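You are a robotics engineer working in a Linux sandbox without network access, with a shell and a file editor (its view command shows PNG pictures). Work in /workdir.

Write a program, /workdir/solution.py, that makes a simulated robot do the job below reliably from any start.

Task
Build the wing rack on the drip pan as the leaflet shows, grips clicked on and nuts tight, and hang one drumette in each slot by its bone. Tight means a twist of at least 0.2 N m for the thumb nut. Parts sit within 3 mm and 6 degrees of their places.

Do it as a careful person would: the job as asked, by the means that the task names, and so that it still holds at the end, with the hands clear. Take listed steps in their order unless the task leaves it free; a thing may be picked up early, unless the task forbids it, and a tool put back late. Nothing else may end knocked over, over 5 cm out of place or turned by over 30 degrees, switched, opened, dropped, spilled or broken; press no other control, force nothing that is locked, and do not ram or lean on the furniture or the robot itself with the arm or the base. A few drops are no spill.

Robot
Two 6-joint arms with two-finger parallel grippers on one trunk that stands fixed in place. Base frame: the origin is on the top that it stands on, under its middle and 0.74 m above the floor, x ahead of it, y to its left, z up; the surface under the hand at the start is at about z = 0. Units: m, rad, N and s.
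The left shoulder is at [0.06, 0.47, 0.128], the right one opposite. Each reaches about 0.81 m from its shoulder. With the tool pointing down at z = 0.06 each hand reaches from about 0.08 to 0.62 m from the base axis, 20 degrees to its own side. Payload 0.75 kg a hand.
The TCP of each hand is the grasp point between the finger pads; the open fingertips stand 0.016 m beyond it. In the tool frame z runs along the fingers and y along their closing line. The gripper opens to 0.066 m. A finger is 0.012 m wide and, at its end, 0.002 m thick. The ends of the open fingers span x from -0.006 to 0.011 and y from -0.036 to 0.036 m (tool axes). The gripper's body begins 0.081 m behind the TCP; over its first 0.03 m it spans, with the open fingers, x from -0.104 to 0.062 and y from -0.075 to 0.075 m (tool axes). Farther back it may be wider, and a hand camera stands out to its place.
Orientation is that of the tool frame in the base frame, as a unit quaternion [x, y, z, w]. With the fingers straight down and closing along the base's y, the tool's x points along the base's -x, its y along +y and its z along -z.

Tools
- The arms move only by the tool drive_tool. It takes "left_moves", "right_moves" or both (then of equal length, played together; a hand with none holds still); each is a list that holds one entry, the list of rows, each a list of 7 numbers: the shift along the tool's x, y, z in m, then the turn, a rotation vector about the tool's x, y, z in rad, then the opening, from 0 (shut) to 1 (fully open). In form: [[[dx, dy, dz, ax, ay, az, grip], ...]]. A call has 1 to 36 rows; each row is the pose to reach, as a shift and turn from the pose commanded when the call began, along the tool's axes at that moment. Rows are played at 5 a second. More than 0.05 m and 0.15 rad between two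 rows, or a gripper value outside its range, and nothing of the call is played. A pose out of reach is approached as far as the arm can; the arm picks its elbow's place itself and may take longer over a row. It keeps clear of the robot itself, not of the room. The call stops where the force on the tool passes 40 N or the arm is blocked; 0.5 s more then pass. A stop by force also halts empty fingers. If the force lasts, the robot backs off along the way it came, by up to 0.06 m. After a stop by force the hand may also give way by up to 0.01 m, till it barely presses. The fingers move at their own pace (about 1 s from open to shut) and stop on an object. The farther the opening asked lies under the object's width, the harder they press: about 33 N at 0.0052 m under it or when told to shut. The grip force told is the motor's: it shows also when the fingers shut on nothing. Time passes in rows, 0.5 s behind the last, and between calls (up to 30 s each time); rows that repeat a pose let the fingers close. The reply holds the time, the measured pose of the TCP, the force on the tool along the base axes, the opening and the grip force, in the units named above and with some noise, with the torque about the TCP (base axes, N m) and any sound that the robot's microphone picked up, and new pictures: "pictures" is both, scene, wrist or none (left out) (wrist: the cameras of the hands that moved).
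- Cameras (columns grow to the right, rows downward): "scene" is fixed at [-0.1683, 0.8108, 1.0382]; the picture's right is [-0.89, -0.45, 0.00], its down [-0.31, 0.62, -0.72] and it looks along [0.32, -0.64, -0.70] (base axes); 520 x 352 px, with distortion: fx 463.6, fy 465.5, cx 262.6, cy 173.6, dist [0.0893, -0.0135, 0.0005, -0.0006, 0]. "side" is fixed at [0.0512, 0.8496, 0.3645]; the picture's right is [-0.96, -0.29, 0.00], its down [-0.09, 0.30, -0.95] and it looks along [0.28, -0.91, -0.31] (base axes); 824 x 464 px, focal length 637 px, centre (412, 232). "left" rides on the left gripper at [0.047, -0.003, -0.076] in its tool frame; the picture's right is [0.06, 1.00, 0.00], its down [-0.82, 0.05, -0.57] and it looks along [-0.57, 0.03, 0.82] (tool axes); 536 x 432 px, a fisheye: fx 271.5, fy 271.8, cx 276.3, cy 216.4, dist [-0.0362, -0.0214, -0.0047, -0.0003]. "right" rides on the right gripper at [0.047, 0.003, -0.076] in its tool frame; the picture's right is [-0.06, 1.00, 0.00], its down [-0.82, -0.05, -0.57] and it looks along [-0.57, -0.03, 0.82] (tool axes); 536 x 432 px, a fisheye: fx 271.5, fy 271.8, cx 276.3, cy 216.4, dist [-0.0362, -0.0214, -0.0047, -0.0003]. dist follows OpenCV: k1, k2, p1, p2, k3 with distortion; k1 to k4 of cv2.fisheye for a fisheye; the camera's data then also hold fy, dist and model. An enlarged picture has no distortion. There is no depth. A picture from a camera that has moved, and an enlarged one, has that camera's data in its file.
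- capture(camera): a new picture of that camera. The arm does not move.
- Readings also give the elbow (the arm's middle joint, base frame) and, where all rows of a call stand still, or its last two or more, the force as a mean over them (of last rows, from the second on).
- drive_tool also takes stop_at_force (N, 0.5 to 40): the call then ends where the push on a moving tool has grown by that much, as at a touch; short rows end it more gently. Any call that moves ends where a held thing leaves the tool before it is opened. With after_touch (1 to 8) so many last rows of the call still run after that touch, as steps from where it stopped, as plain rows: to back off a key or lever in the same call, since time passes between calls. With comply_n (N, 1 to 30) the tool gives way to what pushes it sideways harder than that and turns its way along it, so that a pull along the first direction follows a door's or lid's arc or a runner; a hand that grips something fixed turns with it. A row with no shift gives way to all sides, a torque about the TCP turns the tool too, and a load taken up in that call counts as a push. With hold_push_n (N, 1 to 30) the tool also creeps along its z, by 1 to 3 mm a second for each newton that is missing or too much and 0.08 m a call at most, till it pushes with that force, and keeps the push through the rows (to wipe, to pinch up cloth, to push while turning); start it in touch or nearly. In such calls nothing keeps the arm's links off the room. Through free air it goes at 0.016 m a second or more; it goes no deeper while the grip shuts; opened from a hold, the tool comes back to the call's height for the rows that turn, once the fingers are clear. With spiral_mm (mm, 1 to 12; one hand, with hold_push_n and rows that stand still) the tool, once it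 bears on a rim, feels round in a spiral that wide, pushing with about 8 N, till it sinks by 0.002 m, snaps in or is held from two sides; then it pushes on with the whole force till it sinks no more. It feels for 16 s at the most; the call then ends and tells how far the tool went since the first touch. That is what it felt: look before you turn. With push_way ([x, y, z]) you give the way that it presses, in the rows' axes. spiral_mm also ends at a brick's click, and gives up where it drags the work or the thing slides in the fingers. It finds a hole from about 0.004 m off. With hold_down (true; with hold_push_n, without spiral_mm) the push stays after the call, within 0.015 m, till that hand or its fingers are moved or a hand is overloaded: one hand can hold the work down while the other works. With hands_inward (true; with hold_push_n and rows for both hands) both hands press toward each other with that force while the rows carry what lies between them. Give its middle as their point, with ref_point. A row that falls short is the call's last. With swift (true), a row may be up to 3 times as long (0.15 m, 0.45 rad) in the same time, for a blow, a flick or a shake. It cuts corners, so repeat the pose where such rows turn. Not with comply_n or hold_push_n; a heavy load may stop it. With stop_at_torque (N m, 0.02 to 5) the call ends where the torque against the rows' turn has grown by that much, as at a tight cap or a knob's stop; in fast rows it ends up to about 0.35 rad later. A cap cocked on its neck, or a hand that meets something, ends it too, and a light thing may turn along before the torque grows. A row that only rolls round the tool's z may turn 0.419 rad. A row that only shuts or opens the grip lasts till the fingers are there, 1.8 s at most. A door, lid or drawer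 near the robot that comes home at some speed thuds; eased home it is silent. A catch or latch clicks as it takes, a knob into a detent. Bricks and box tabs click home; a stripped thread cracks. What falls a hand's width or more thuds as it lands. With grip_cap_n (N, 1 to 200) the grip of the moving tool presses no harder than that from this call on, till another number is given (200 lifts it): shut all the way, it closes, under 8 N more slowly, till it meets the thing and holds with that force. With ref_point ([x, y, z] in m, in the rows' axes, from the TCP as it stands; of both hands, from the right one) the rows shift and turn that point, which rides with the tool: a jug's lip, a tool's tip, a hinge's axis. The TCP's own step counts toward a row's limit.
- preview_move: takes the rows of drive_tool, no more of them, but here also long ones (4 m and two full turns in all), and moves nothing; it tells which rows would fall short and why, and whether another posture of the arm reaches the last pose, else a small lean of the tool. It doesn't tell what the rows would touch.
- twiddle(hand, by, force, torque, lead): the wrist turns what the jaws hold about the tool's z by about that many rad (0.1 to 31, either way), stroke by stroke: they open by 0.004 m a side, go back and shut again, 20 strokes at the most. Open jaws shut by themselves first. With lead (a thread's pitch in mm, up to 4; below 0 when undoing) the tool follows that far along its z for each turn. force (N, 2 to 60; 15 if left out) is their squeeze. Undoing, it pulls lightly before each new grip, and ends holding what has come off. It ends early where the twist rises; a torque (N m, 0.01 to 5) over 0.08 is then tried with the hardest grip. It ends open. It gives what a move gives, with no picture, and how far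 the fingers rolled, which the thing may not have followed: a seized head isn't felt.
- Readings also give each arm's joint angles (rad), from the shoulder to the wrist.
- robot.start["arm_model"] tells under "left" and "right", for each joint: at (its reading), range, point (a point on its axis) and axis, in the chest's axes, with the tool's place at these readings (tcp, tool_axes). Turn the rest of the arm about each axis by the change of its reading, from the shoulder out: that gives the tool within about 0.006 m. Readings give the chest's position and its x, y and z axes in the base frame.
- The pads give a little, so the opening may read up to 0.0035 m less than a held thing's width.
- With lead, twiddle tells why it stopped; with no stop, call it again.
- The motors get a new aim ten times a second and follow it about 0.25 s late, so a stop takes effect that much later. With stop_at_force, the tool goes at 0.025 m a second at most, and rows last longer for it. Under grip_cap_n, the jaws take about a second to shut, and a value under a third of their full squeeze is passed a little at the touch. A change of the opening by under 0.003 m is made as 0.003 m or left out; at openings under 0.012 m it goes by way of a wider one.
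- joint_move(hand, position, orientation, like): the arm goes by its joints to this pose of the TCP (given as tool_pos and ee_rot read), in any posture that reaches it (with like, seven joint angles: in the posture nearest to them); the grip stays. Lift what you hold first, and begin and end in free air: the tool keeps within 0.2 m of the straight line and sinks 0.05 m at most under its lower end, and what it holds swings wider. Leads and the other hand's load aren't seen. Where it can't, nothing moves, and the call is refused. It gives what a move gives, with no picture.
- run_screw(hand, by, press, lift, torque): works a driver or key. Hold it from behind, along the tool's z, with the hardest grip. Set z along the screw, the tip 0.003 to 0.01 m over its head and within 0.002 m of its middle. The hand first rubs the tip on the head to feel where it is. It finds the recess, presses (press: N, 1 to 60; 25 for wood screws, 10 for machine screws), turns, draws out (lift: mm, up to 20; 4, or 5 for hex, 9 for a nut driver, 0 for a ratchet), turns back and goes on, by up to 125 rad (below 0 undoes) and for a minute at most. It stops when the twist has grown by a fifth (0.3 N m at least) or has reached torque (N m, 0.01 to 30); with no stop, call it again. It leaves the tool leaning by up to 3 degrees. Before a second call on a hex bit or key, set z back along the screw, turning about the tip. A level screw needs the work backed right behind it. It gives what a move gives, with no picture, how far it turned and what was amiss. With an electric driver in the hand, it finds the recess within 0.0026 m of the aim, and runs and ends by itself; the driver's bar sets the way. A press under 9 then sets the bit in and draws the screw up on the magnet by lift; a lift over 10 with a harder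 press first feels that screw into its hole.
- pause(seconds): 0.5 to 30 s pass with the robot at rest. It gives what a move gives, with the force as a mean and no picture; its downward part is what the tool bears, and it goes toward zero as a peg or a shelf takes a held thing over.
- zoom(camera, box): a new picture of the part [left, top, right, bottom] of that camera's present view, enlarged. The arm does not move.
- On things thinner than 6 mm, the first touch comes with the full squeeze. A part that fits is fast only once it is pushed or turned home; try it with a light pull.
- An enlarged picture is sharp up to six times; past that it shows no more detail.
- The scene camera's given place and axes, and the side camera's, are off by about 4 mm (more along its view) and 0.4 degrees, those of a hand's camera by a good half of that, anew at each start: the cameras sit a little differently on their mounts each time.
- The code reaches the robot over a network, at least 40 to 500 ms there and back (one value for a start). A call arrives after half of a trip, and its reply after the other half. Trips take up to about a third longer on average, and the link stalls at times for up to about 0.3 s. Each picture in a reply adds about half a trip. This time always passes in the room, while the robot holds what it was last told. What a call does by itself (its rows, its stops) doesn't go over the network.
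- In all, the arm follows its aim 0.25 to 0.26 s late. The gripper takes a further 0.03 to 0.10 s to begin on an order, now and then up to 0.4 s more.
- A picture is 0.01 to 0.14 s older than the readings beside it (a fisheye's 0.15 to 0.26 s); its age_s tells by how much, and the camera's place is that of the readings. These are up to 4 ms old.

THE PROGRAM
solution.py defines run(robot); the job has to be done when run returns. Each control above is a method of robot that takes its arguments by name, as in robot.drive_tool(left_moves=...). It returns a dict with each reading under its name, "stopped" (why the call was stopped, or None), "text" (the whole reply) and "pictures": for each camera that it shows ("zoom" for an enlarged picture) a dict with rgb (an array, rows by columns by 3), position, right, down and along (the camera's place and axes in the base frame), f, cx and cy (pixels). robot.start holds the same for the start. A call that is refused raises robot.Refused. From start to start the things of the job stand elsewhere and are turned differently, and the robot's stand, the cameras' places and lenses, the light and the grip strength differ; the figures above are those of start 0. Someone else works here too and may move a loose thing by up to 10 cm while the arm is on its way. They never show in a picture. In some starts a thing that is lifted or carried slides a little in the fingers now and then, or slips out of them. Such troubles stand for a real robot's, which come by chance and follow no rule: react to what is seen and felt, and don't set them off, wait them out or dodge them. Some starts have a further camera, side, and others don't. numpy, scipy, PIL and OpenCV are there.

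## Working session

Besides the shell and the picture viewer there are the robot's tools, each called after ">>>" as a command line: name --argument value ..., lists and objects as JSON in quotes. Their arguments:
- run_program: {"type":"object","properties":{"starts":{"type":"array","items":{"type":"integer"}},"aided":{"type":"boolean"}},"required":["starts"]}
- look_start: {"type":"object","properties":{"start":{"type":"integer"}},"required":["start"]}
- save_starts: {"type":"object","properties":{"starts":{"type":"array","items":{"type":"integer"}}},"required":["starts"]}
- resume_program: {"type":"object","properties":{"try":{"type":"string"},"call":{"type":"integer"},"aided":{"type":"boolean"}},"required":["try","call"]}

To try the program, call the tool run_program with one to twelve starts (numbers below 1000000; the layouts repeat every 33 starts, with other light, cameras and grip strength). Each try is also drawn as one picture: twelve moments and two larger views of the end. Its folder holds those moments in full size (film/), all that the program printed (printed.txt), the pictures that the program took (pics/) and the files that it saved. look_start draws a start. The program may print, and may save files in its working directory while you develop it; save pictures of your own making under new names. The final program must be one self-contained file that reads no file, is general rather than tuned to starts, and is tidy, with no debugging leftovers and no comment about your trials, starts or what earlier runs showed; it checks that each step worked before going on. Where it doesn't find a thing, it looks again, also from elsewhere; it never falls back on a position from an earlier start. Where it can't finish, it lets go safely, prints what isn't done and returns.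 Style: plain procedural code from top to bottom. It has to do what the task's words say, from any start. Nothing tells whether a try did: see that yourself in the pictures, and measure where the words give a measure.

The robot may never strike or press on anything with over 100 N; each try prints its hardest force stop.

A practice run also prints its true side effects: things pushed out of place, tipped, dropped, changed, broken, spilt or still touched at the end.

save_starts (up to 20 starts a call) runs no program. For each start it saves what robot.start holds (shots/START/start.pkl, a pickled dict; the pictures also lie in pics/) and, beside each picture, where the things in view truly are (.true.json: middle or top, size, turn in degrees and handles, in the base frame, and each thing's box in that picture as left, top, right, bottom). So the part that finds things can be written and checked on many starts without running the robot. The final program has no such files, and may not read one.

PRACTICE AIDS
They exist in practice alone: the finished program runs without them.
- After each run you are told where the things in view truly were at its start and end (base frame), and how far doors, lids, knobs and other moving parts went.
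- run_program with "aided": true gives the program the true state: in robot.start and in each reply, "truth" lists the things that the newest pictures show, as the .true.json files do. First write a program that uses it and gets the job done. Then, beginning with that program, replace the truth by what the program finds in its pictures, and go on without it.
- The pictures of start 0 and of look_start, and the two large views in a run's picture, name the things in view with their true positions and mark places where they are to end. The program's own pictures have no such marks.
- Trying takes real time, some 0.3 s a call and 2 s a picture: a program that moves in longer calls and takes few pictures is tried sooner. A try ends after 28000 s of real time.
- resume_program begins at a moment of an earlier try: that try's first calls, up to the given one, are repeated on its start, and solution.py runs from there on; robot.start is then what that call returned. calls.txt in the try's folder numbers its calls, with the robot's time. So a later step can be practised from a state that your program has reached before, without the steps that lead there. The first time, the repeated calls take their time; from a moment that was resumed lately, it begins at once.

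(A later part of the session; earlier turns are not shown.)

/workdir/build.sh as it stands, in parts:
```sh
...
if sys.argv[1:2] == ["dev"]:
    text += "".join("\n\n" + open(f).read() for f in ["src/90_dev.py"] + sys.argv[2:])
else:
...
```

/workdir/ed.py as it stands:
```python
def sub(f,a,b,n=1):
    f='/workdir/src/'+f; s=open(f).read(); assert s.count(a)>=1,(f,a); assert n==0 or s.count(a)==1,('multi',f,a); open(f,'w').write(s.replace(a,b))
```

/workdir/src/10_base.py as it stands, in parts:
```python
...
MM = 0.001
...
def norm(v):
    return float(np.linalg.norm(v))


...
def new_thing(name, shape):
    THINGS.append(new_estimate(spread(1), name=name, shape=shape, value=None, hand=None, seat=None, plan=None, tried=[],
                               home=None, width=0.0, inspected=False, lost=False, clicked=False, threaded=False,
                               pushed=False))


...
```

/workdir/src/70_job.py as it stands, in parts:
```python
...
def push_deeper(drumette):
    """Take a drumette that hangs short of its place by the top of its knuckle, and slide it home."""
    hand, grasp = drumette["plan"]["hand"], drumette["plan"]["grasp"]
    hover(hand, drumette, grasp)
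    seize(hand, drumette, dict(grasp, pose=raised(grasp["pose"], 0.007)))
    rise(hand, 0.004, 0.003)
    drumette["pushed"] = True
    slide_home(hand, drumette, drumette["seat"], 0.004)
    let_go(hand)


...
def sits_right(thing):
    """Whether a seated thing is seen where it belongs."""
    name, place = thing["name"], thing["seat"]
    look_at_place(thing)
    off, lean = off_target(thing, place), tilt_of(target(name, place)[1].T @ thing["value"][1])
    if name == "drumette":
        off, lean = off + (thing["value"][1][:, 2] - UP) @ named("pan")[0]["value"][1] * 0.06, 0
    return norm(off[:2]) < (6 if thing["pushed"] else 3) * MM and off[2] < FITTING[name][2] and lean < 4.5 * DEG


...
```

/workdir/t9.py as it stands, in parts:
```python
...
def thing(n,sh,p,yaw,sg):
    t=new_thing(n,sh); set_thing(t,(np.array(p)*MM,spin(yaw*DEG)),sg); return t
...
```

```bash
cd /workdir && python sm.py 048 | sed 's/the \(left\|right\) hand was stopped[^!]*measured one/SLIP/g'; for r in 259 263 264; do echo == $r; grep -B5 -A14 "TROUBLE" runs/048_start$r/log.txt | cut -c1-170; done
```

```text
259(L28) F22 grip1:t1e1S grip2:t3e1S !SLIP cup:t1e1 pan:t1 post1:t1e1 post2:t1e1J plate:t1e1 nut1:t11e1 tw[12 22 25 28 25 13 24 25 12  3|10 16 20 24  9 10 21 12 21  1|15  3 10 17 18  6 10 22 13  6|21 14 12 15 27 14  4 16 13 18|22 21 14 12 29 27 21 16 22 24] nut2:t4e1 tw[26 26 29 23 20 -3 20 26 32 27]  | last max [2.2 1.5 1.6] real 2809
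260(L29) F31 grip1:t1e1S grip2:t2e1S cup:t1e1 pan:t1 post1:t1e1 post2:t1e1 plate:t1e1 nut1:t3e1 tw[29 30 38 42] nut2:t4e1 tw[25 12 22 31 37 40] rightd3:t2h2  | last max [2.1 3.  1.7] real 2441
261(L30) F32 grip1:t1e1S grip2:t2e1S cup:t1e1 pan:t2 post1:t1e1 post2:t1e1 plate:t1e1 nut1:t3e1 tw[31 34 42 45] nut2:t3e1R tw[9 27 30 34 33 38 37]  | last max [2.  1.2 1.6] real 2225
262(L31) F24 grip1:t1e1S grip2:t2e1S cup:t1e1 pan:t1 post1:t1e1 post2:t1e1 plate:t1e1 nut1:t3e1 tw[25 31 32 28 22 15 18 20 17 -3] nut2:t4e1 tw[21 14  8 16 29 31 29 25 17 21]  | last max [1.4 2.2 1.6] real 2619
263(L32) F33 grip1:t1e1SR grip2:t2e1S cup:t1e1 pan:t1 post1:t1e1 post2:t1e1 plate:t2e1 !SLIP nut1:t3e1 tw[21 25 18 17 33 36 42] nut2:t3e1 tw[29 32 39 48]  | last max [2.5 4.2 1.8] real 2400
264(L0) F30 grip1:t1e1S grip2:t2e1S cup:t1e1 pan:t2 post1:t1e1 post2:t1e1 plate:t1e1 nut1:t3e1 tw[25 32 26  4 24 29 36 33 39] nut2:t3e1 tw[25 27 29 34 29 37 42] leftd3:t2h1 !SLIP leftd6:t3h1  | last max [2.8 1.5 1.7] real 2441
265(L1) F33 grip1:t1e1S grip2:t1e1S cup:t1e1 pan:t1 post1:t1e1 post2:t1e1 plate:t1e1 nut1:t3e1 tw[25 18  9 25 34 37 39] nut2:t3e1 tw[23 29 34 34 30 14  6 19 15 24]  | last max [2.  3.  1.7] real 2431
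266(L2) F32 grip1:t1e1S grip2:t2e1S cup:t1e1 pan:t1 post1:t1e1 post2:t1e1 plate:t1e1 nut1:t3e1 tw[30 32 16 27 40 45] nut2:t4e1 tw[29 33 36 40]  | last max [2.1 0.9 1.8] real 2340
267(L3) F33 grip1:t1e1S grip2:t2e1S cup:t1e1 pan:t1 post1:t1e1 post2:t1e1 plate:t1e1 nut1:t3e1 tw[30 36 41] nut2:t4e1 tw[24 30 29 34 34 43 34 19 30 35]  | last max [2.2 2.3 1.6] real 2554
268(L4) F32 grip1:t1e1S grip2:t2e1S cup:t1e1 pan:t1 post1:t1e1 post2:t1e1 plate:t1e1 nut1:t3e1 tw[37 35] nut2:t4e1 tw[22 22 27 29 34 35 41]  | last max [1.8 1.2 1.4] real 2564
== 259
 119  281.2 best grip 1 of 2 first 0.57 52 top [(1, 0.62, 54), (0, 0.57, 52)]
 119  281.2 fit 038_57 grip 0.62 d[-0.1 -0.1 -0.1] r[-0.1  0.2  0. ] 
 123  287.9 take grip miss [0.3 0.4 0.2] width 16.80 force 22.20 moved [-0.4 -0.1 -0.6]
 124  289.7 state holding
 125  292.9   * drive_tool stopped in row 12 (left hand): the held thing left the tool; the commanded pose is now the measured one heard: thud | stopped in row 12 (left h
 125  292.9 TROUBLE the left hand was stopped: stopped in row 12 (left hand): the held thing left the tool; the commanded pose is now the measured one
 133  304.1 sighting grip 0.95 0.61 388 [313.3 116.8   8.6] lean [ 8.5 -9.2  0. ]
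 137  312.5 best grip 2 of 10 first 0.27 8 top [(2, 0.55, 90), (1, 0.55, 89), (9, 0.47, 59)]
 137  312.5 fit 042_58 grip 0.56 d[-0.   0.   0.1] r[ 0.1 -0.  -0. ] 
 137  312.5 inspected grip True [311.5 118.   14.7] lean [17.   0.1 -0. ] low 5.22
 137  312.5 plan grip left cost 3.67 open 34.00 width 18.00 tool [  0.8  -0.4 -10. ] [ 3.4  0.1 -9.4] from [311.5 118.   14.7] to [ 0.  98.  15.6]
 139  318.8 best grip 0 of 2 first 0.54 53 top [(0, 0.54, 53), (1, 0.55, 46)]
 139  318.8 fit 043_59 grip 0.55 d[ 0.5 -0.5 -0.5] r[-0.3  0.1 -0.2] 
 143  325.9 take grip miss [-0.6  0.4 -1.3] width 16.60 force 22.10 moved [ 0.7 -0.2  1.1]
 144  327.7 state holding
 147  333.6 fit 045_60 pan 0.68 d[ 0.7 -0.1  0. ] r[-0.  -0.  -0.1] 
 147  333.6 best grip 0 of 2 first 0.51 65 top [(0, 0.51, 65), (1, 0.51, 56)]
 147  333.6 fit 045_61 grip 0.51 d[-1.1  0.   0.5] r[-0.1 -0.6  0. ] pan 0.68 d[-0.1 -0.   0. ] r[-0. -0. -0.] 
 150  340.0 enter grip miss [ 0.1  0.2 -0.3] off [-0.4 -1.   6.5] depth 10.90 turn [-0.7 -0.   0.1]
 151  341.2    sink [ 0.3 -1.   2. ]
== 263
 238  474.4 best plate 0 of 2 first 0.62 114 top [(0, 0.62, 114), (1, 0.62, 102)]
 238  474.4 fit 064_79 plate 0.62 d[ 0.1  0.2 -0.2] r[-0.2 -0.1 -0.1] 
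 243  481.9 take plate miss [-0.2 -0.8  0.8] width 5.60 force 33.10 moved [ 0.2 -1.6 -1. ]
 244  483.6 state holding
 245  485.1   * drive_tool stopped in row 4 (left hand): the held thing left the tool; the commanded pose is now the measured one stopped in row 4 (left hand): the held t
 245  485.1 TROUBLE the left hand was stopped: stopped in row 4 (left hand): the held thing left the tool; the commanded pose is now the measured one
 253  496.2 sighting plate 0.31 0.50 763 [405.3 158.3  19.3] lean [-0.4  0.2  0. ]
 253  496.2 sighting plate 0.31 0.66 781 [363.5 163.   19.3] lean [-0.5 -0.1  0. ]
 253  496.2 sighting plate 0.28 0.50 725 [321.7 167.6  19.2] lean [-0.6 -0.4  0. ]
 257  532.7 best plate 0 of 2 first 0.66 335 top [(0, 0.66, 335), (1, 0.66, 304)]
 257  532.7 fit 068_80 plate 0.66 d[-0.1 -0.1  1. ] r[-0.1 -0.   0. ] 
 257  532.7 inspected plate True [363.4 162.9  19.6] lean [-0.1 -0.   0. ] low 19.48
 257  532.7 plan plate left cost 0.98 open 24.00 width 6.00 tool [ 1.7 -0.2 -9.8] [ 1.8  0.  -9.8] from [363.4 162.9  19.6] to [  0.   0. 110.]
 259  536.0 best plate 0 of 2 first 0.61 112 top [(0, 0.61, 112), (1, 0.61, 100)]
 259  536.0 fit 069_81 plate 0.61 d[-0.1 -0.6  0.3] r[-0.  -0.1 -0.1] 
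 263  542.1 take plate miss [ 0.4 -0.7  0.3] width 5.60 force 32.90 moved [-0.7  0.5 -0.8]
 264  543.8 state holding
 274  556.0 fit 076_82 pan 0.70 d[0.2 0.1 0.1] r[ 0.  -0.   0.1] 
 274  556.0 best plate 0 of 2 first 0.55 395 top [(0, 0.55, 395), (1, 0.55, 342)]
 274  556.0 fit 076_83 plate 0.55 d[0.6 0.9 0.6] r[ 0.  -0.4  0.5] post 0.54 d[ 0.5 -0.   0. ] r[-0.2  0.3  0. ] post 0.60 d[0.5 0.1 0.4] r[-0.1  0.  -0.1] pan 0.70 d[ 0.
== 264
 568  969.2 best drumette 0 of 2 first 0.58 25 top [(0, 0.58, 25), (1, 0.57, 21)]
 568  969.2 fit 103_114 drumette 0.58 d[1.3 0.7 0.4] r[ 0.   0.3 -7.5] 
 572  975.1 take drumette miss [-0.3 -0.4  0.7] width 16.60 force 29.20 moved [-0.  -0.1 -1.9]
 573  976.7 state holding
 574  981.1   * drive_tool stopped in row 16 (left hand): the held thing left the tool; the commanded pose is now the measured one stopped in row 16 (left hand): the held
 574  981.1 TROUBLE the left hand was stopped: stopped in row 16 (left hand): the held thing left the tool; the commanded pose is now the measured one
 582  990.3 sighting drumette 0.36 0.56 196 [272.4 101.7  29. ] lean [58.5 88.2 -0. ]
 586  998.0 best drumette 1 of 33 first 0.23 -5 top [(1, 0.43, 27), (31, 0.41, 24), (32, 0.41, 24)]
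 586  998.0 fit 107_115 drumette 0.43 d[ 0.  -0.1  0.1] r[ 1.4 -0.9 -0.4] 
 586  998.0 inspected drumette True [272.6 100.6  29.7] lean [57.  88.2 -0. ] low 0.74
 586  998.0 plan drumette left cost 1.42 open 38.00 width 18.00 tool [-1.7 -0.1 -9.8] [ 0.9 -1.5 -9.8] from [186.7 356.9   4.3] to [21.  29.7 45.7]
 588 1003.4 best drumette 0 of 2 first 0.56 25 top [(0, 0.56, 25), (1, 0.53, 19)]
 588 1003.4 fit 108_116 drumette 0.56 d[ 1.4 -0.7  1.8] r[ 0.1 -0.  34. ] 
 596 1013.9 take drumette miss [-0.7 -0.4  1.4] width 16.60 force 29.20 moved [ 0.6  0.5 -1.6]
 597 1015.5 state holding
 600 1020.9 fit 110_117 plate 0.56 d[0.3 0.4 0.6] r[ 0.1  0.  -0.1] 
 600 1020.9 best drumette 0 of 2 first 0.50 43 top [(0, 0.5, 43), (1, 0.51, 36)]
 600 1020.9 fit 110_118 drumette 0.50 d[ 1.3 -0.6  1.1] r[0.2 0.4 0.1] plate 0.55 d[-0.   0.1  0.6] r[ 0.1  0.  -0.1] 
 605 1027.4 fit 112_119 plate 0.54 d[-0.2 -0.2  0.5] r[ 0.1  0.1 -0. ] 
 605 1027.4 best drumette 0 of 2 first 0.49 30 top [(0, 0.49, 30), (1, 0.49, 25)]
```

```bash
cd /workdir && cat dr.py; ls runs/048_start263 | grep -v "^view_\|^fit_\|^state_\|^args_"; python dr.py 048; python dr.py 047
```

```text
import sys,glob,re
for f in sorted(glob.glob(f'/workdir/runs/{sys.argv[1]}*/log.txt')):
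    out=[];cur=None
    for l in open(f):
        l=re.sub(r'\s+',' ',l).replace('[ ','[').replace(' ]',']').strip()
        w=l.split(' ',2)
        if len(w)<3: continue
        t=w[2]
        if t.startswith('DROP'):
            cur=[w[0],re.sub(r'\.\d*','',t[5:9]+' '+t.split('on pan')[1])]; out.append(cur)
        elif cur is not None:
            if t.startswith('inspected') and 'True' in t:
                m=re.search(r'True (\[.*?\]) lean (\[.*?\])',t); cur.append('I'+re.sub(r'\.\d*','',m.group(1))+('L' if max(abs(float(x)) for x in m.group(2)[1:-1].split())>30 else 'U'))
            elif t.startswith('inspected'): cur.append('x')
            elif t.startswith('TROUBLE') and 'injected' not in t: cur.append('!'+''.join(x[0] for x in t.split()[2:7]))
            elif t.startswith('take'): cur.append('T')
            elif t.startswith('low'): cur.append('P')
            elif t.startswith('FAILED'): cur.append('FAIL'); cur=None
            elif t.startswith('STEP'): cur.append('ok'); cur=None
    print(f.split('/')[-2])
    for c in out:
        s=' '.join(c); s=re.sub(r'(x )+',lambda m:'x%d '%(len(m.group(0))//2),s); print('   ',s[:230])
calls.txt
film
film.png
log.txt
pics
printed.txt
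replies.pkl
solution.py
048_start259
048_start260
048_start261
048_start262
048_start263
048_start264
048_start265
048_start266
048_start267
048_start268
047_start250
047_start251
047_start252
047_start253
047_start254
047_start255
047_start256
047_start257
047_start258
047_start259
```

View /workdir/runs/048_start263/film.png

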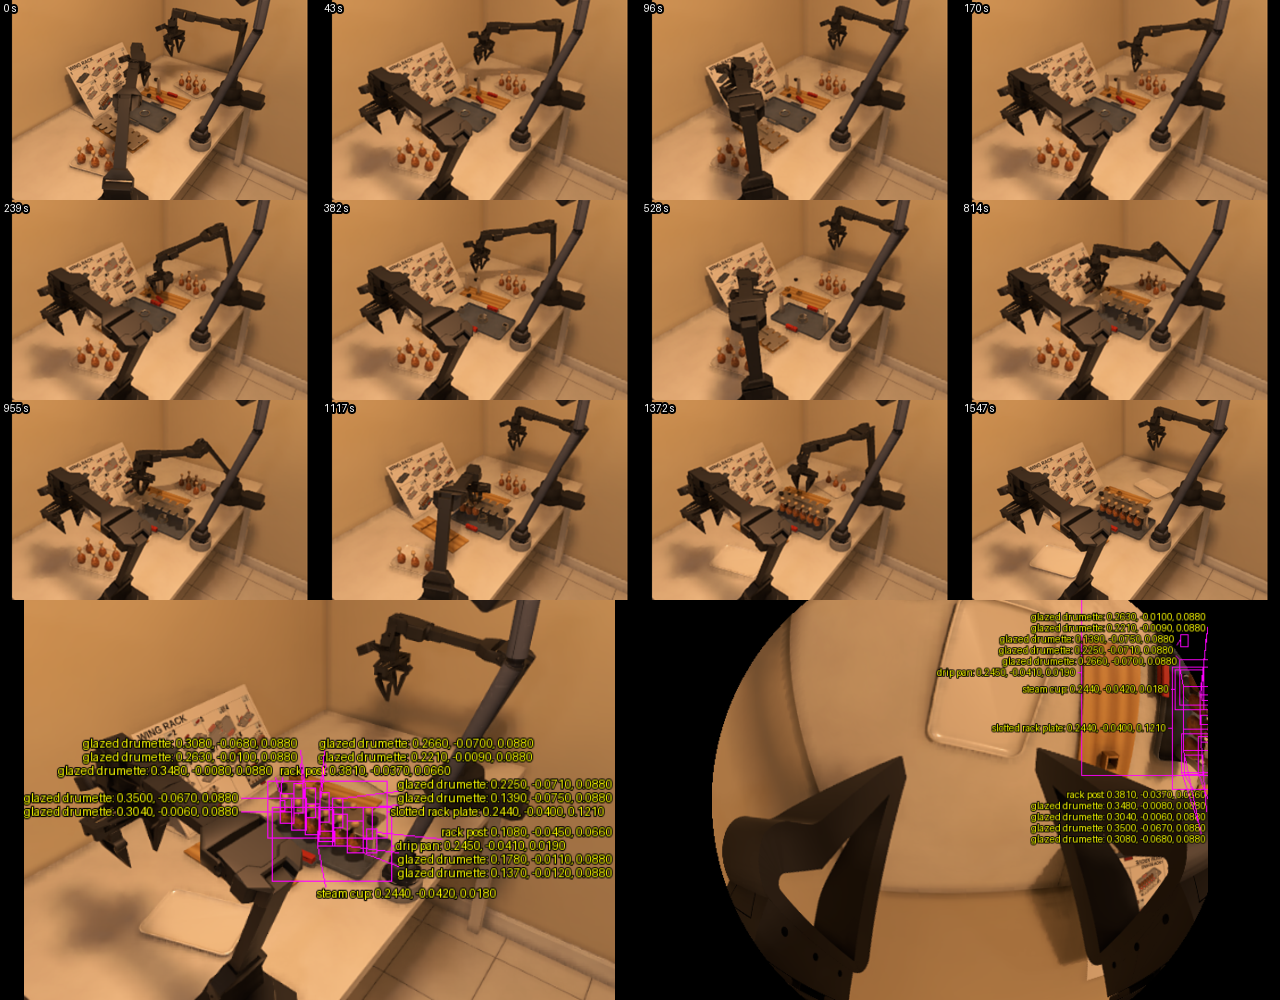

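```bash
cd /workdir && cat > ck.py <<'E'
import numpy as np, sys
def check(data):
    allo=[]
    for l in data.strip().split('\n'):
        w=l.split(); v=np.array(w[1:],float)
        pan,cup,p1,p2,plate,d=v[0:2],v[2:4],v[4:6],v[6:8],v[8:10],v[10:].reshape(-1,2)
        if p1[0]>p2[0]: p1,p2=p2,p1
        a=np.arctan2(*(p2-p1)[::-1]); R=np.array([[np.cos(a),-np.sin(a)],[np.sin(a),np.cos(a)]])
        rel=(d-plate)@R
        off=np.c_[(rel[:,0]+126)%42-21, np.abs(rel[:,1])-29.7]
        slots={(int((x+126)//42),y>0) for x,y in rel}
        n=np.linalg.norm(off,axis=1); allo.append(np.c_[off,np.sign(rel[:,1])])
        print(w[0],'cup %.1f plate %.1f posts %.1f %.1f'%(np.linalg.norm(cup-pan),np.linalg.norm(plate-pan),np.linalg.norm((p1-pan)@R+[136,0]),np.linalg.norm((p2-pan)@R-[136,0])),'slots',len(slots),'of',len(d),'worst',np.sort(n)[-3:].round(1),off[n.argmax()].round(1))
    o=np.vstack(allo)
    for s in (1,-1): print(s,'mean',o[o[:,2]==s,:2].mean(0).round(2),'sd',o[o[:,2]==s,:2].std(0).round(2))
    print('over 3:',(np.linalg.norm(o[:,:2],axis=1)>3).sum(),'of',len(o))
if __name__=='__main__': check(sys.stdin.read())
E
python ck.py <<'E'
259 244 46 245 47 109 44 380 48 244 46 224 76 140 74 265 77 307 77 181 75 350 76 138 16 180 16 349 18 223 17 307 19
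260 251 57 250 56 115 61 387 54 250 58 146 90 230 89 271 87 314 86 188 89 356 87 311 26 144 29 355 27 227 27 269 28
261 254 -45 255 -45 118 -47 390 -43 254 -44 233 -14 275 -13 189 -16 358 -14 149 -16 317 -13 318 -72 277 -72 361 -71 235 -72 150 -73
262 255 53 254 53 119 54 391 52 254 53 274 82 358 82 232 83 148 83 190 82 317 83 150 24 192 24 360 22 235 25 317 24
263 245 -41 244 -42 108 -45 381 -37 244 -40 221 -9 263 -10 178 -11 348 -8 137 -12 304 -6 266 -70 139 -75 350 -67 225 -71 308 -68
264 257 -44 256 -43 121 -43 393 -44 257 -43 279 -14 153 -14 237 -14 321 -16 196 -15 364 -14 320 -73 196 -72 363 -73 237 -71 152 -71
265 256 -43 256 -42 120 -48 391 -39 255 -44 276 -12 359 -12 190 -16 233 -15 148 -18 317 -12 319 -73 278 -75 235 -75 152 -77 361 -71
266 242 41 242 40 379 40 106 42 243 42 265 71 348 71 221 72 306 69 181 70 139 71 304 13 263 13 348 12 179 14 220 14
267 249 55 249 55 114 62 384 49 249 56 147 90 186 89 228 87 356 80 271 84 313 83 309 23 141 28 353 21 269 24 226 27
268 246 54 247 54 110 62 381 46 246 55 185 87 142 90 226 85 309 79 267 82 352 77 139 32 265 23 350 18 225 27 308 22
250 243 43 243 42 107 42 379 43 244 44 138 73 306 73 264 73 348 72 180 71 223 72 307 14 181 14 139 13 224 15 350 16
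251 251 32 250 33 114 24 387 41 251 33 229 61 313 67 271 65 186 59 144 57 355 69 314 9 230 2 357 10 147 -2 273 6
252 238 60 239 60 103 73 373 47 238 59 263 86 137 98 219 90 346 78 177 94 305 82 257 29 132 40 340 20 216 33 299 25
253 254 44 253 44 118 50 390 38 253 44 275 73 148 79 233 76 359 68 191 76 318 71 232 15 148 19 357 10 275 13 316 11
256 259 -46 260 -46 124 -50 395 -41 260 -45 153 -18 196 -17 237 -15 320 -13 280 -15 364 -11 155 -78 240 -76 324 -73 282 -73 364 -69
257 231 75 231 76 95 83 366 67 230 75 212 107 127 114 253 106 336 99 168 109 295 103 122 52 247 44 334 38 207 47 291 42
258 258 14 258 13 123 -6 392 35 258 14 150 29 356 60 232 41 315 53 192 35 275 48 323 -5 240 -18 366 1 158 -31 282 -10
E
grep "seated drumette" runs/048_start263/log.txt | cut -c1-100
```

```text
259 cup 1.4 plate 0.0 posts 1.0 0.0 slots 11 of 11 worst [1.8 1.9 1.9] [-1.4 -1.3]
260 cup 1.4 plate 1.4 posts 0.5 0.5 slots 11 of 11 worst [2.  2.  2.2] [-1.2  1.9]
261 cup 1.0 plate 1.0 posts 0.0 0.0 slots 11 of 11 worst [2.1 2.3 2.5] [ 1.6 -2. ]
262 cup 1.0 plate 1.0 posts 0.0 0.0 slots 11 of 11 worst [1.3 1.7 2.7] [ 2.2 -1.6]
263 cup 1.4 plate 1.4 posts 1.1 0.1 slots 11 of 11 worst [2.4 2.4 3.2] [-2.   2.5]
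264 cup 1.4 plate 1.0 posts 0.5 0.5 slots 11 of 11 worst [2.2 2.6 2.7] [ 1.9 -1.9]
265 cup 1.0 plate 1.4 posts 0.5 1.1 slots 11 of 11 worst [1.4 1.9 2.3] [1. 2.]
266 cup 1.0 plate 1.4 posts 0.0 1.0 slots 11 of 11 worst [2.2 2.3 2.4] [-1.8 -1.5]
267 cup 0.0 plate 1.0 posts 1.0 1.0 slots 11 of 11 worst [1.5 1.6 3.8] [-1.5  3.5]
268 cup 1.0 plate 1.0 posts 0.2 0.8 slots 11 of 11 worst [1.8 2.2 2.5] [-1.5 -2. ]
250 cup 1.0 plate 1.4 posts 0.5 0.5 slots 11 of 11 worst [1.6 2.3 2.6] [-0.9 -2.5]
251 cup 1.4 plate 1.0 posts 1.3 0.6 slots 11 of 11 worst [1.6 1.9 2.4] [-1.6 -1.8]
252 cup 1.0 plate 1.0 posts 0.4 0.4 slots 11 of 11 worst [1.8 2.  2.3] [ 1.6 -1.7]
253 cup 1.0 plate 1.0 posts 0.1 0.1 slots 11 of 11 worst [1.5 1.6 2.4] [2.3 0.3]
256 cup 1.0 plate 1.4 posts 1.1 0.5 slots 11 of 11 worst [1.4 2.  2.9] [-1.9 -2.3]
257 cup 1.0 plate 1.0 posts 0.2 0.8 slots 11 of 11 worst [2.2 2.6 3.2] [-0.1  3.2]
258 cup 1.0 plate 0.0 posts 0.7 0.7 slots 11 of 11 worst [1.8 2.  2.5] [-0.9 -2.4]
1 mean [-0.13 -0.04] sd [0.94 1.11]
-1 mean [ 0.04 -0.27] sd [1.09 1.11]
over 3: 3 of 187
 546 1041.5 seated drumette [ 0.3  0.6 -0.4] lean [ 0.6  0.  -5.2]
 573 1082.0 seated drumette [-1.5  2.5 -0.8] lean [0.4 0.1 1. ]
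 603 1125.0 seated drumette [-0.5 -0.7 -0.3] lean [-0.1  0.  -1.1]
 632 1167.9 seated drumette [-2.8  0.3  0.4] lean [-1.3  0.9  7.2]
 655 1204.6 seated drumette [-0.6  1.3 -1.7] lean [ 0.6 -0.4 -1.4]
 684 1249.1 seated drumette [ 0.2  2.  -0.6] lean [ 0.4 -1.1 -4.1]
 707 1286.2 seated drumette [ 0.9 -1.4  0.7] lean [-0.1 -0.4 -2.2]
 738 1331.0 seated drumette [ 0.9 -2.4  1.3] lean [-0.4 -0.2 -0.4]
 766 1371.9 seated drumette [ 1.1 -1.9  0.8] lean [ 0.2  0.2 11.8]
 795 1415.3 seated drumette [ 0.5 -1.6  1.8] lean [0.3 0.  1.5]
 816 1449.8 seated drumette [-0.3 -1.1  1.4] lean [ 0.9  0.2 -1.7]
 840 1487.0 seated drumette [-1.4 -2.3  1.8] lean [-0.   0.5  4.1]
 844 1495.9 seated drumette [ 0.1  0.6 -0.4] lean [ 0.6 -0.  -5.9]
 847 1499.3 seated drumette [ 0.5  1.2 -1. ] lean [-0.5 -1.3  2.8]
 850 1502.7 seated drumette [-0.2  0.1 -0.3] lean [ 0.6 -0.4 -1.3]
 853 1506.8 seated drumette [-2.1  0.8 -1. ] lean [-0.7  0.2 -9.5]
 856 1510.3 seated drumette [-0.3  0.8 -1.5] lean [ 0.2 -0.6 -0.2]
 859 1513.7 seated drumette [ 0.6  1.9 -0.6] lean [ 0.3 -1.4 -5. ]
 863 1522.7 seated drumette [ 1.  -0.5  0.7] lean [-0.  -0.4 -1. ]
 866 1526.6 seated drumette [ 0.8 -2.4  1.5] lean [-0.4 -0.  -2.4]
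 869 1530.0 seated drumette [ 0.5 -1.9  1.6] lean [ 0.6  0.7 -9.2]
 872 1533.5 seated drumette [ 1.  -1.6  1.8] lean [ 0.2 -0.4  1.6]
 875 1536.9 seated drumette [ 0.7 -1.4  1.4] lean [ 0.4 -0.6 -3.1]
 878 1540.5 seated drumette [-2.5 -4.2  1.1] lean [-1.6  1.3  4.1]
```

```bash
cd /workdir && ls start0 start0/pics shots | head -40; f=$(ls shots/*/pics/*scene.true.json | head -1); python - <<E
import json
d=json.load(open("$f"))
print(type(d), list(d)[:10] if isinstance(d,dict) else len(d))
for t in (d if isinstance(d,list) else d.get('things',[]))[:8]: print(t)
E
grep -l "29\.7\|SLOT_SEAT" *.py | head; grep -n "SLOT_SEAT" src_bak1/*.py src_bak3/*.py | head
```

```text
shots:
0
1
10
11
12
13
14
15
16
17
18
19
2
20
21
22
23
24
25
26
27
28
29
3
30
31
32
4
5
6
7
8
9

start0:
pics

start0/pics:
000_left.json
<class 'dict'> ['time_s', 'things']
{'name': 'drip pan', 'centre': [0.373, -0.04, 0.019], 'size': [0.216, 0.31, 0.038], 'yaw': -90.0, 'tilt': 0, 'foot_top_z': [0.0, 0.038], 'box': [172, 159, 284, 221]}
{'name': 'steam cup', 'centre': [0.094, -0.151, 0.014], 'size': [0.045, 0.045, 0.028], 'yaw': -116.0, 'tilt': 0, 'foot_top_z': [0.0, 0.028], 'box': [317, 182, 333, 199]}
{'name': 'rack post', 'centre': [0.416, -0.235, 0.07], 'size': [0.016, 0.016, 0.124], 'yaw': -93.0, 'tilt': 0, 'foot_top_z': [0.008, 0.132], 'box': [242, 115, 249, 143]}
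{'name': 'rack post', 'centre': [0.504, -0.24, 0.07], 'size': [0.016, 0.016, 0.124], 'yaw': -93.0, 'tilt': 0, 'foot_top_z': [0.008, 0.132]}
{'name': 'slotted rack plate', 'centre': [0.321, 0.145, 0.03], 'size': [0.102, 0.298, 0.02], 'yaw': -90.0, 'tilt': 0, 'foot_top_z': [0.02, 0.04], 'box': [157, 201, 266, 265]}
{'name': 'glazed drumette', 'centre': [0.192, 0.358, 0.047], 'size': [0.036, 0.036, 0.084], 'yaw': 104.0, 'tilt': 0, 'foot_top_z': [0.005, 0.089], 'box': [203, 296, 219, 321]}
{'name': 'glazed drumette', 'centre': [0.207, 0.298, 0.047], 'size': [0.036, 0.036, 0.084], 'yaw': 171.0, 'tilt': 0, 'foot_top_z': [0.005, 0.089], 'box': [211, 274, 218, 299]}
{'name': 'glazed drumette', 'centre': [0.256, 0.374, 0.047], 'size': [0.036, 0.036, 0.084], 'yaw': -122.0, 'tilt': 0, 'foot_top_z': [0.005, 0.089], 'box': [177, 290, 193, 316]}
ck.py
solution.py
t85.py
src_bak1/20_shapes.py:104:PLATE_TOP, HANDLE_TOP, SLOT_PITCH, SLOT_END, SLOT_SEAT, PLATE_EDGE = 4.0, 20.0, 42.0, 24.0, 29.7, 51.0
src_bak1/70_job.py:190:            + [(f"{hand} drumette {k + 1}", install, "drumette", seat(x, side_of(hand) * SLOT_SEAT, HANGING))
src_bak3/20_shapes.py:104:PLATE_TOP, HANDLE_TOP, SLOT_PITCH, SLOT_END, SLOT_SEAT, PLATE_EDGE = 4.0, 20.0, 42.0, 24.0, 29.7, 51.0
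src_bak3/70_job.py:124:        return place[0] * [1, out / SLOT_SEAT, 1], place[1]
src_bak3/70_job.py:134:    go(SLOT_SEAT, 7, 0.006)
src_bak3/70_job.py:136:    go(SLOT_SEAT, 1, 0.004)
src_bak3/70_job.py:260:            + [(f"{hand} drumette {k + 1}", install, "drumette", seat(x, side_of(hand) * SLOT_SEAT, HANGING))
```

View /workdir/start0/pics/000_side.png

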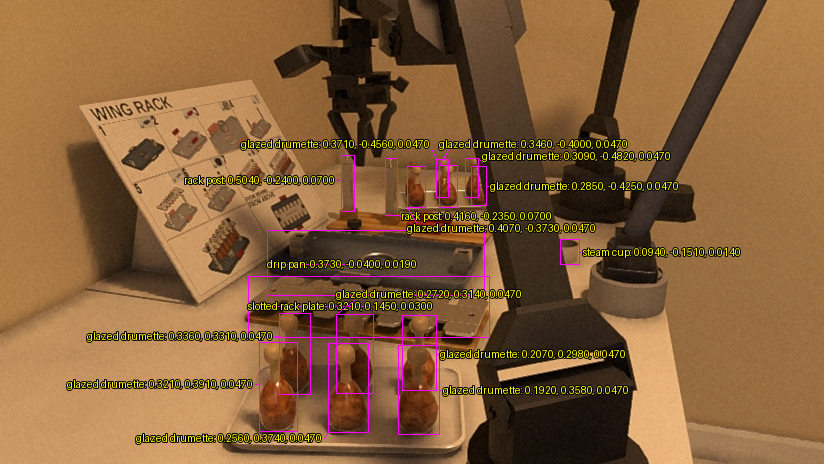

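```bash
cd /workdir && cat > tr.txt <<'E'
048 259 244 46 245 47 109 44 380 48 244 46 224 76 140 74 265 77 307 77 181 75 350 76 138 16 180 16 349 18 223 17 307 19
048 260 251 57 250 56 115 61 387 54 250 58 146 90 230 89 271 87 314 86 188 89 356 87 311 26 144 29 355 27 227 27 269 28
048 261 254 -45 255 -45 118 -47 390 -43 254 -44 233 -14 275 -13 189 -16 358 -14 149 -16 317 -13 318 -72 277 -72 361 -71 235 -72 150 -73
048 262 255 53 254 53 119 54 391 52 254 53 274 82 358 82 232 83 148 83 190 82 317 83 150 24 192 24 360 22 235 25 317 24
048 263 245 -41 244 -42 108 -45 381 -37 244 -40 221 -9 263 -10 178 -11 348 -8 137 -12 304 -6 266 -70 139 -75 350 -67 225 -71 308 -68
048 264 257 -44 256 -43 121 -43 393 -44 257 -43 279 -14 153 -14 237 -14 321 -16 196 -15 364 -14 320 -73 196 -72 363 -73 237 -71 152 -71
048 265 256 -43 256 -42 120 -48 391 -39 255 -44 276 -12 359 -12 190 -16 233 -15 148 -18 317 -12 319 -73 278 -75 235 -75 152 -77 361 -71
048 266 242 41 242 40 379 40 106 42 243 42 265 71 348 71 221 72 306 69 181 70 139 71 304 13 263 13 348 12 179 14 220 14
048 267 249 55 249 55 114 62 384 49 249 56 147 90 186 89 228 87 356 80 271 84 313 83 309 23 141 28 353 21 269 24 226 27
048 268 246 54 247 54 110 62 381 46 246 55 185 87 142 90 226 85 309 79 267 82 352 77 139 32 265 23 350 18 225 27 308 22
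047 250 243 43 243 42 107 42 379 43 244 44 138 73 306 73 264 73 348 72 180 71 223 72 307 14 181 14 139 13 224 15 350 16
047 251 251 32 250 33 114 24 387 41 251 33 229 61 313 67 271 65 186 59 144 57 355 69 314 9 230 2 357 10 147 -2 273 6
047 252 238 60 239 60 103 73 373 47 238 59 263 86 137 98 219 90 346 78 177 94 305 82 257 29 132 40 340 20 216 33 299 25
047 253 254 44 253 44 118 50 390 38 253 44 275 73 148 79 233 76 359 68 191 76 318 71 232 15 148 19 357 10 275 13 316 11
047 256 259 -46 260 -46 124 -50 395 -41 260 -45 153 -18 196 -17 237 -15 320 -13 280 -15 364 -11 155 -78 240 -76 324 -73 282 -73 364 -69
047 257 231 75 231 76 95 83 366 67 230 75 212 107 127 114 253 106 336 99 168 109 295 103 122 52 247 44 334 38 207 47 291 42
047 258 258 14 258 13 123 -6 392 35 258 14 150 29 356 60 232 41 315 53 192 35 275 48 323 -5 240 -18 366 1 158 -31 282 -10
E
cat > t111.py <<'E'
import numpy as np,re
def vec(s): return np.array([float(x) for x in s.split()])
rows=[]
for l in open('tr.txt'):
    w=l.split(); v=np.array(w[2:],float)
    pan,cup,p1,p2,plate,d=v[0:2],v[2:4],v[4:6],v[6:8],v[8:10],v[10:].reshape(-1,2)
    if p1[0]>p2[0]: p1,p2=p2,p1
    a=np.arctan2(*(p2-p1)[::-1]); R=np.array([[np.cos(a),-np.sin(a)],[np.sin(a),np.cos(a)]])
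    rel=(d-plate)@R
    info={}; step=None
    for x in open(f'runs/{w[0]}_start{w[1]}/log.txt'):
        u=x.split()
        if len(u)>2 and u[2]=='STEP': step=' '.join(u[3:]); info[step]=dict(seen=[],down=[],inn=[])
        elif len(u)>3 and u[2:4]==['seated','drumette']: info[step]['seen'].append([vec(s) for s in re.findall(r'\[(.*?)\]',x)])
        elif len(u)>3 and u[2:4]==['hang','down']: info[step]['down'].append(vec(re.findall(r'\[(.*?)\]',x)[0]))
        elif len(u)>3 and u[2:4]==['hang','in']: info[step]['inn'].append(vec(re.findall(r'\[(.*?)\]',x)[0]))
    for x,y in rel:
        k=6-int((x+126)//42); s=np.sign(y); name=('left' if s>0 else 'right')+f' drumette {k}'
        true=np.array([(x+126)%42-21, abs(y)-29.7])
        def neck(e): return (e[0][:2]+np.radians([e[1][1],-e[1][0]])*60)*[1,s]
        A,B=info[name],info['last look at '+name]
        rows.append([int(w[1]),s,k,*true,*neck(A['seen'][-1]),*neck(B['seen'][-1]),*(A['down'][-1][:2]*[1,s]),*(A['inn'][-1][:2]*[1,s]),len(A['seen'])])
r=np.array(rows); np.set_printoptions(precision=2,suppress=True,linewidth=200)
for n,c in dict(first=5,last=7,down=9,inn=11).items():
    print(n,'mean',r[:,c:c+2].mean(0),'sd',r[:,c:c+2].std(0),'err mean',(r[:,c:c+2]-r[:,3:5]).mean(0),'sd',(r[:,c:c+2]-r[:,3:5]).std(0),'corr',[round(np.corrcoef(r[:,c+i],r[:,3+i])[0,1],2) for i in (0,1)])
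print(r[np.argsort(-r[:,4])[:14]])
print('by slot true y'); 
for s in (1,-1): print(s,[ (round(r[(r[:,1]==s)&(r[:,2]==k),4].mean(),1)) for k in range(1,7) if ((r[:,1]==s)&(r[:,2]==k)).any()])
print(np.histogram(r[:,4],np.arange(-3,4.1,.5))[0])
print('first-last sd',(r[:,5:7]-r[:,7:9]).std(0))
E
python t111.py
```

```text
first mean [-0.06  0.35] sd [0.84 0.94] err mean [-0.01  0.5 ] sd [0.61 0.89] corr [np.float64(0.8), np.float64(0.64)]
last mean [-0.05  0.23] sd [0.83 0.96] err mean [0.   0.38] sd [0.61 0.9 ] corr [np.float64(0.8), np.float64(0.63)]
down mean [ 0.01 -0.13] sd [0.54 0.56] err mean [0.06 0.01] sd [0.96 1.17] corr [np.float64(0.38), np.float64(0.16)]
inn mean [-0.13  0.79] sd [1.05 1.1 ] err mean [-0.08  0.93] sd [1.53 1.7 ] corr [np.float64(-0.09), np.float64(-0.17)]
[[267.    -1.     6.    -1.53   3.46  -0.89   2.42  -1.09   2.3   -0.9   -0.5   -1.4    0.2    1.  ]
 [257.     1.     6.    -0.12   3.16   0.48   1.4    0.78   1.6    0.6   -0.1   -0.     0.3    1.  ]
 [257.     1.     3.     0.13   2.6    0.28   1.2    0.58   1.19  -0.3   -0.8   -0.    -0.7    1.  ]
 [263.     1.     2.    -2.03   2.53  -1.4    2.08  -0.86   1.72   0.7   -0.9    0.5   -1.2    1.  ]
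 [263.    -1.     6.    -0.98   2.21  -0.88   2.3   -1.14   2.52  -1.     0.1   -1.3    0.1    1.  ]
 [257.     1.     2.     0.24   2.08  -0.51   2.07  -0.5    1.87  -0.7    0.1   -1.2   -0.5    1.  ]
 [265.    -1.     3.     0.96   2.05   0.59   1.89   0.88   2.1    0.8    0.5    1.3    1.8    1.  ]
 [260.    -1.     6.    -0.22   2.02  -0.3    2.69  -0.3    2.79   0.1    0.5   -0.     3.1    1.  ]
 [260.     1.     1.     0.22   2.02   0.4    0.05   0.58   1.06   0.4    0.9   -1.8   -0.1    1.  ]
 [263.     1.     4.    -1.08   1.96  -1.86   1.66  -1.89   1.53  -0.1    0.4   -2.2   -1.     1.  ]
 [260.    -1.     4.    -1.19   1.88  -1.71   1.91  -1.8    1.74  -0.6   -0.5   -0.7   -0.3    1.  ]
 [265.     1.     3.     1.05   1.59   0.13   1.02   0.53   0.3    0.4    0.4   -0.5    0.5    1.  ]
 [263.     1.     6.    -1.13   1.42  -0.95   1.58  -0.87   1.59  -0.8    0.5   -0.6   -0.1    1.  ]
 [265.    -1.     2.     0.     1.41   0.7    1.99   1.09   2.     0.8    0.4   -0.     0.1    1.  ]]
by slot true y
1 [np.float64(-0.4), np.float64(-0.0), np.float64(0.2), np.float64(0.3), np.float64(-0.4), np.float64(0.1)]
-1 [np.float64(-0.3), np.float64(-0.4), np.float64(-0.2), np.float64(-0.4), np.float64(-0.5), np.float64(0.0)]
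[ 0  9 12 22 26 36 33 23 14  3  5  2  2  0]
first-last sd [0.2  0.37]
```

```bash
cd /workdir && cat > /tmp/p.py <<'E'
from ed import sub
sub('20_shapes.py', '42.0, 24.0, 29.7, 51.0', '42.0, 24.0, 29.0, 51.0')
sub('10_base.py', '''threaded=False,
                               pushed=False))''', '''threaded=False,
                               pushes=0))''')
sub('70_job.py', '''    drumette["pushed"] = True''', '''    drumette["pushes"] += 1''')
sub('70_job.py', '''(6 if thing["pushed"] else 3) * MM''', '''(6 if thing["pushes"] > 1 else 3) * MM''')
sub('90_dev.py', 'pushed=False', 'pushes=0')
E
PYTHONPATH=. python /tmp/p.py && grep -n "SLOT_SEAT\|pushe" src/*.py | cut -c1-160; cat x.py; python dr.py 042
```

```text
src/10_base.py:306:                               pushes=0))
src/20_shapes.py:115:PLATE_TOP, HANDLE_TOP, SLOT_PITCH, SLOT_END, SLOT_SEAT, PLATE_EDGE = 4.0, 20.0, 42.0, 24.0, 29.0, 51.0
src/70_job.py:106:    drumette["pushes"] += 1
src/70_job.py:183:    return norm(off[:2]) < (6 if thing["pushes"] > 1 else 3) * MM and off[2] < FITTING[name][2] and lean < 4.5 * DEG
src/70_job.py:284:                  seat((2.5 - k) * SLOT_PITCH, side_of(hand) * SLOT_SEAT, RACK_TOP - KNUCKLE))
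src/90_dev.py:34:        for k, v in dict(plan=None, home=t["value"], inspected=t["name"] not in ("grip", "cup", "nut"), lost=False, tried=[], width=0.0, clicke
INJ = dict(left=None, rng=None, p={})
_take0, _follow0, _let_go0, _set_up0 = take, follow, let_go, set_up
P_ASSEMBLY, P_DRUMETTE, SHARE = 0.3, 0.45, 0.45


def set_up(robot):
    _set_up0(robot)
    INJ["rng"] = np.random.default_rng(int(abs(sum(robot.start["left_tool_pos"]) * 1e4)) + int(robot.start["pictures"]["scene"]["rgb"].sum()) % 100000)
    INJ["assembly"] = INJ["rng"].random() < SHARE


def take(plan):
    _take0(plan)
    thing = plan["thing"]
    p = 0 if thing["name"] == "pan" else P_DRUMETTE if thing["name"] == "drumette" else P_ASSEMBLY * INJ["assembly"]
    INJ["left"] = None
    if "dropped" not in thing:
        thing["dropped"] = INJ["rng"].random() < p
        if thing["dropped"]:
            INJ["left"] = int(INJ["rng"].integers(3, 46))


def let_go(hand):
    INJ["left"] = None
    _let_go0(hand)


def follow(hand, poses, rest=0):
    thing = held_by(hand)
    if thing and INJ["left"] is not None:
        n, INJ["left"] = INJ["left"], INJ["left"] - len(poses)
        if INJ["left"] <= 0:
            INJ["left"] = None
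            _follow0(hand, poses[:n])
            note("DROP", thing["name"], pose_of(thing)[0] * 1000, "on pan", (pose_of(thing)[0] - named("pan")[0]["value"][0]) @ named("pan")[0]["value"][1] * 1000)
            ARM[hand]["grip"] = min((opening(hand) + 0.012) / FULL_OPENING, 1)
            _follow0(hand, (poses[n:] + poses[-1:] * 2)[:2], 1)
            try:
                set_grip(hand, 0)
            except Trouble:
                pass
            take_stock(hand)
            raise Trouble("injected drop")
    _follow0(hand, poses, rest)


def accomplish(step, *details):
    troubled = False
    for thing in THINGS:
        thing["tried"] = []
    failures = 0
    for _ in range(10):
        try:
            if troubled:
                recover()
            troubled = False
            if step(*details):
                return True
        except (Trouble, ValueError) as trouble:
            note("TROUBLE", trouble)
            troubled = True
            failures += 1 + ("not to be seen" in str(trouble)) + ("taken hold" in str(trouble))
            if failures > 5:
                break
    return False


def work_through(pending):
    for label, *step in list(pending):
        if label.startswith("last"):
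            break
        if label.startswith("nut"):
            step = [install, "nut", step[1]]
        note("STEP", label)
        if not accomplish(*step):
            print("FAILED", label)
            note("FAILED", label)
            bad = [t for t in named("drumette") if not t["seat"] and (t["lost"] or t["value"] is None or tilt_of(t["value"][1]) > 0.5)]
            if "drumette" not in label or not bad:
                break
            accomplish(stand_clear)
            THINGS[:] = [t for t in THINGS if t is not bad[0]]
            if not bad[0]["lost"] and bad[0]["value"] is not None:
                FIXTURES.append((bad[0]["value"], bad[0]["shape"]))
        JOB["done"] = label; keep_state(label.replace(" ", "_"))
    accomplish(stand_clear)
042_start231
    470 drum  [101 106 115] I[355 59 0]U T ok
    647 drum  [114 -174 109] I[367 -247 31]L T
    675 drum  [104 -37 55] ok
    703 drum  [62 -73 55] I[326 -99 25]L T P I[88 144 21]L T P T ok
    809 drum  [21 -79 55] I[279 -100 25]L T P I[272 -327 21]L T P T ok
042_start232
    426 drum  [11 343 32] I[263 299 4]U T
    453 drum  [105 59 56] I[346 8 23]L T !dinwi x1 I[345 8 23]L T !dinwi I[267 -175 25]L T ok
    564 drum  [73 127 114] I[345 6 24]L T ok
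    633 drum  [123 432 26] I[373 392 4]U T T ok
    817 drum  [59 -60 54] I[309 -102 5]U !rhwss !rhwss T !rhwss I[317 -98 4]U T !rhdng P T !dinwi FAIL
    963 drum  [14 -175 95] I[280 -237 31]L T ok
    1016 drum  [-20 -34 54] ok
042_start233
    541 drum  [-20 52 54] !dinwi I[231 95 4]U !lhwss !lhwss T P T ok
    672 drum  [15 200 118] I[317 242 7]U T T ok
    783 drum  [-7 -365 5] I[246 -325 5]U T
    804 drum  [124 -380 65] I[377 -335 6]U T T ok
    910 drum  [-59 -93 112] I[192 -78 21]L T
    931 drum  [120 -440 85] I[385 -408 36]L T P T !rhdng !rhdng P !dinwi !rhdng FAIL
042_start234
    502 drum  [-1 333 31] I[270 392 3]U T ok
    637 drum  [-68 342 94] I[204 405 5]U T T ok
    753 drum  [23 -107 112] I[299 -71 31]L T
    777 drum  [21 -83 115] I[270 2 26]L T !rhdng P I[424 -245 21]L T P T ok
042_start235
    510 drum  [29 129 113] I[304 188 27]L T ok
    555 drum  [-20 78 69] I[229 114 4]U !lhwss T P !dinwi I[454 155 0]U T ok
    641 drum  [-43 415 110] x2 !dintb x2 !dintb x2 !dintb FAIL
042_start236
    502 drum  [62 78 101] I[309 112 26]L T P I[93 -161 21]L T ok
    573 drum  [176 398 86] I[446 441 5]U T ok
    618 drum  [40 240 112] I[301 294 9]U T ok
    770 drum  [105 -79 98] I[349 -5 25]L T P I[96 -165 22]L T
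    826 drum  [105 -32 57] T ok
    869 drum  [36 -361 41] I[256 -304 5]U T T ok
    961 drum  [-20 -74 54] I[212 -4 4]U T ok
042_start237
    144 cup   [-87 -100 109] x9 !cintb x1 I[226 -85 32]L T !cinwi I[223 -76 31]L T !cinwi I[186 -75 23]L T !cinwi FAIL
042_start238
    266 plat  [0 0 129] ok
    377 nut   [253 -132 20] x9 I[450 -148 7]U T P T ok
    573 drum  [104 53 55] !dinwi I[354 104 4]U !lhwss !lhwss !lhwss T P T ok
    696 drum  [57 407 25] I[330 453 5]U T ok
    787 drum  [-62 62 53] I[190 116 4]U !lhwss !lhwss T ok
    981 drum  [50 -379 82] I[287 -333 4]U T T ok
    1048 drum  [-20 -107 111] I[223 -6 28]L T P I[469 -421 18]L T ok
042_start239
    81 grip  [11 -105 110] I[399 -158 10]L T ok
    399 nut   [-45 -64 169] x10 !nintb x10 !nintb x12 !nintb FAIL
```

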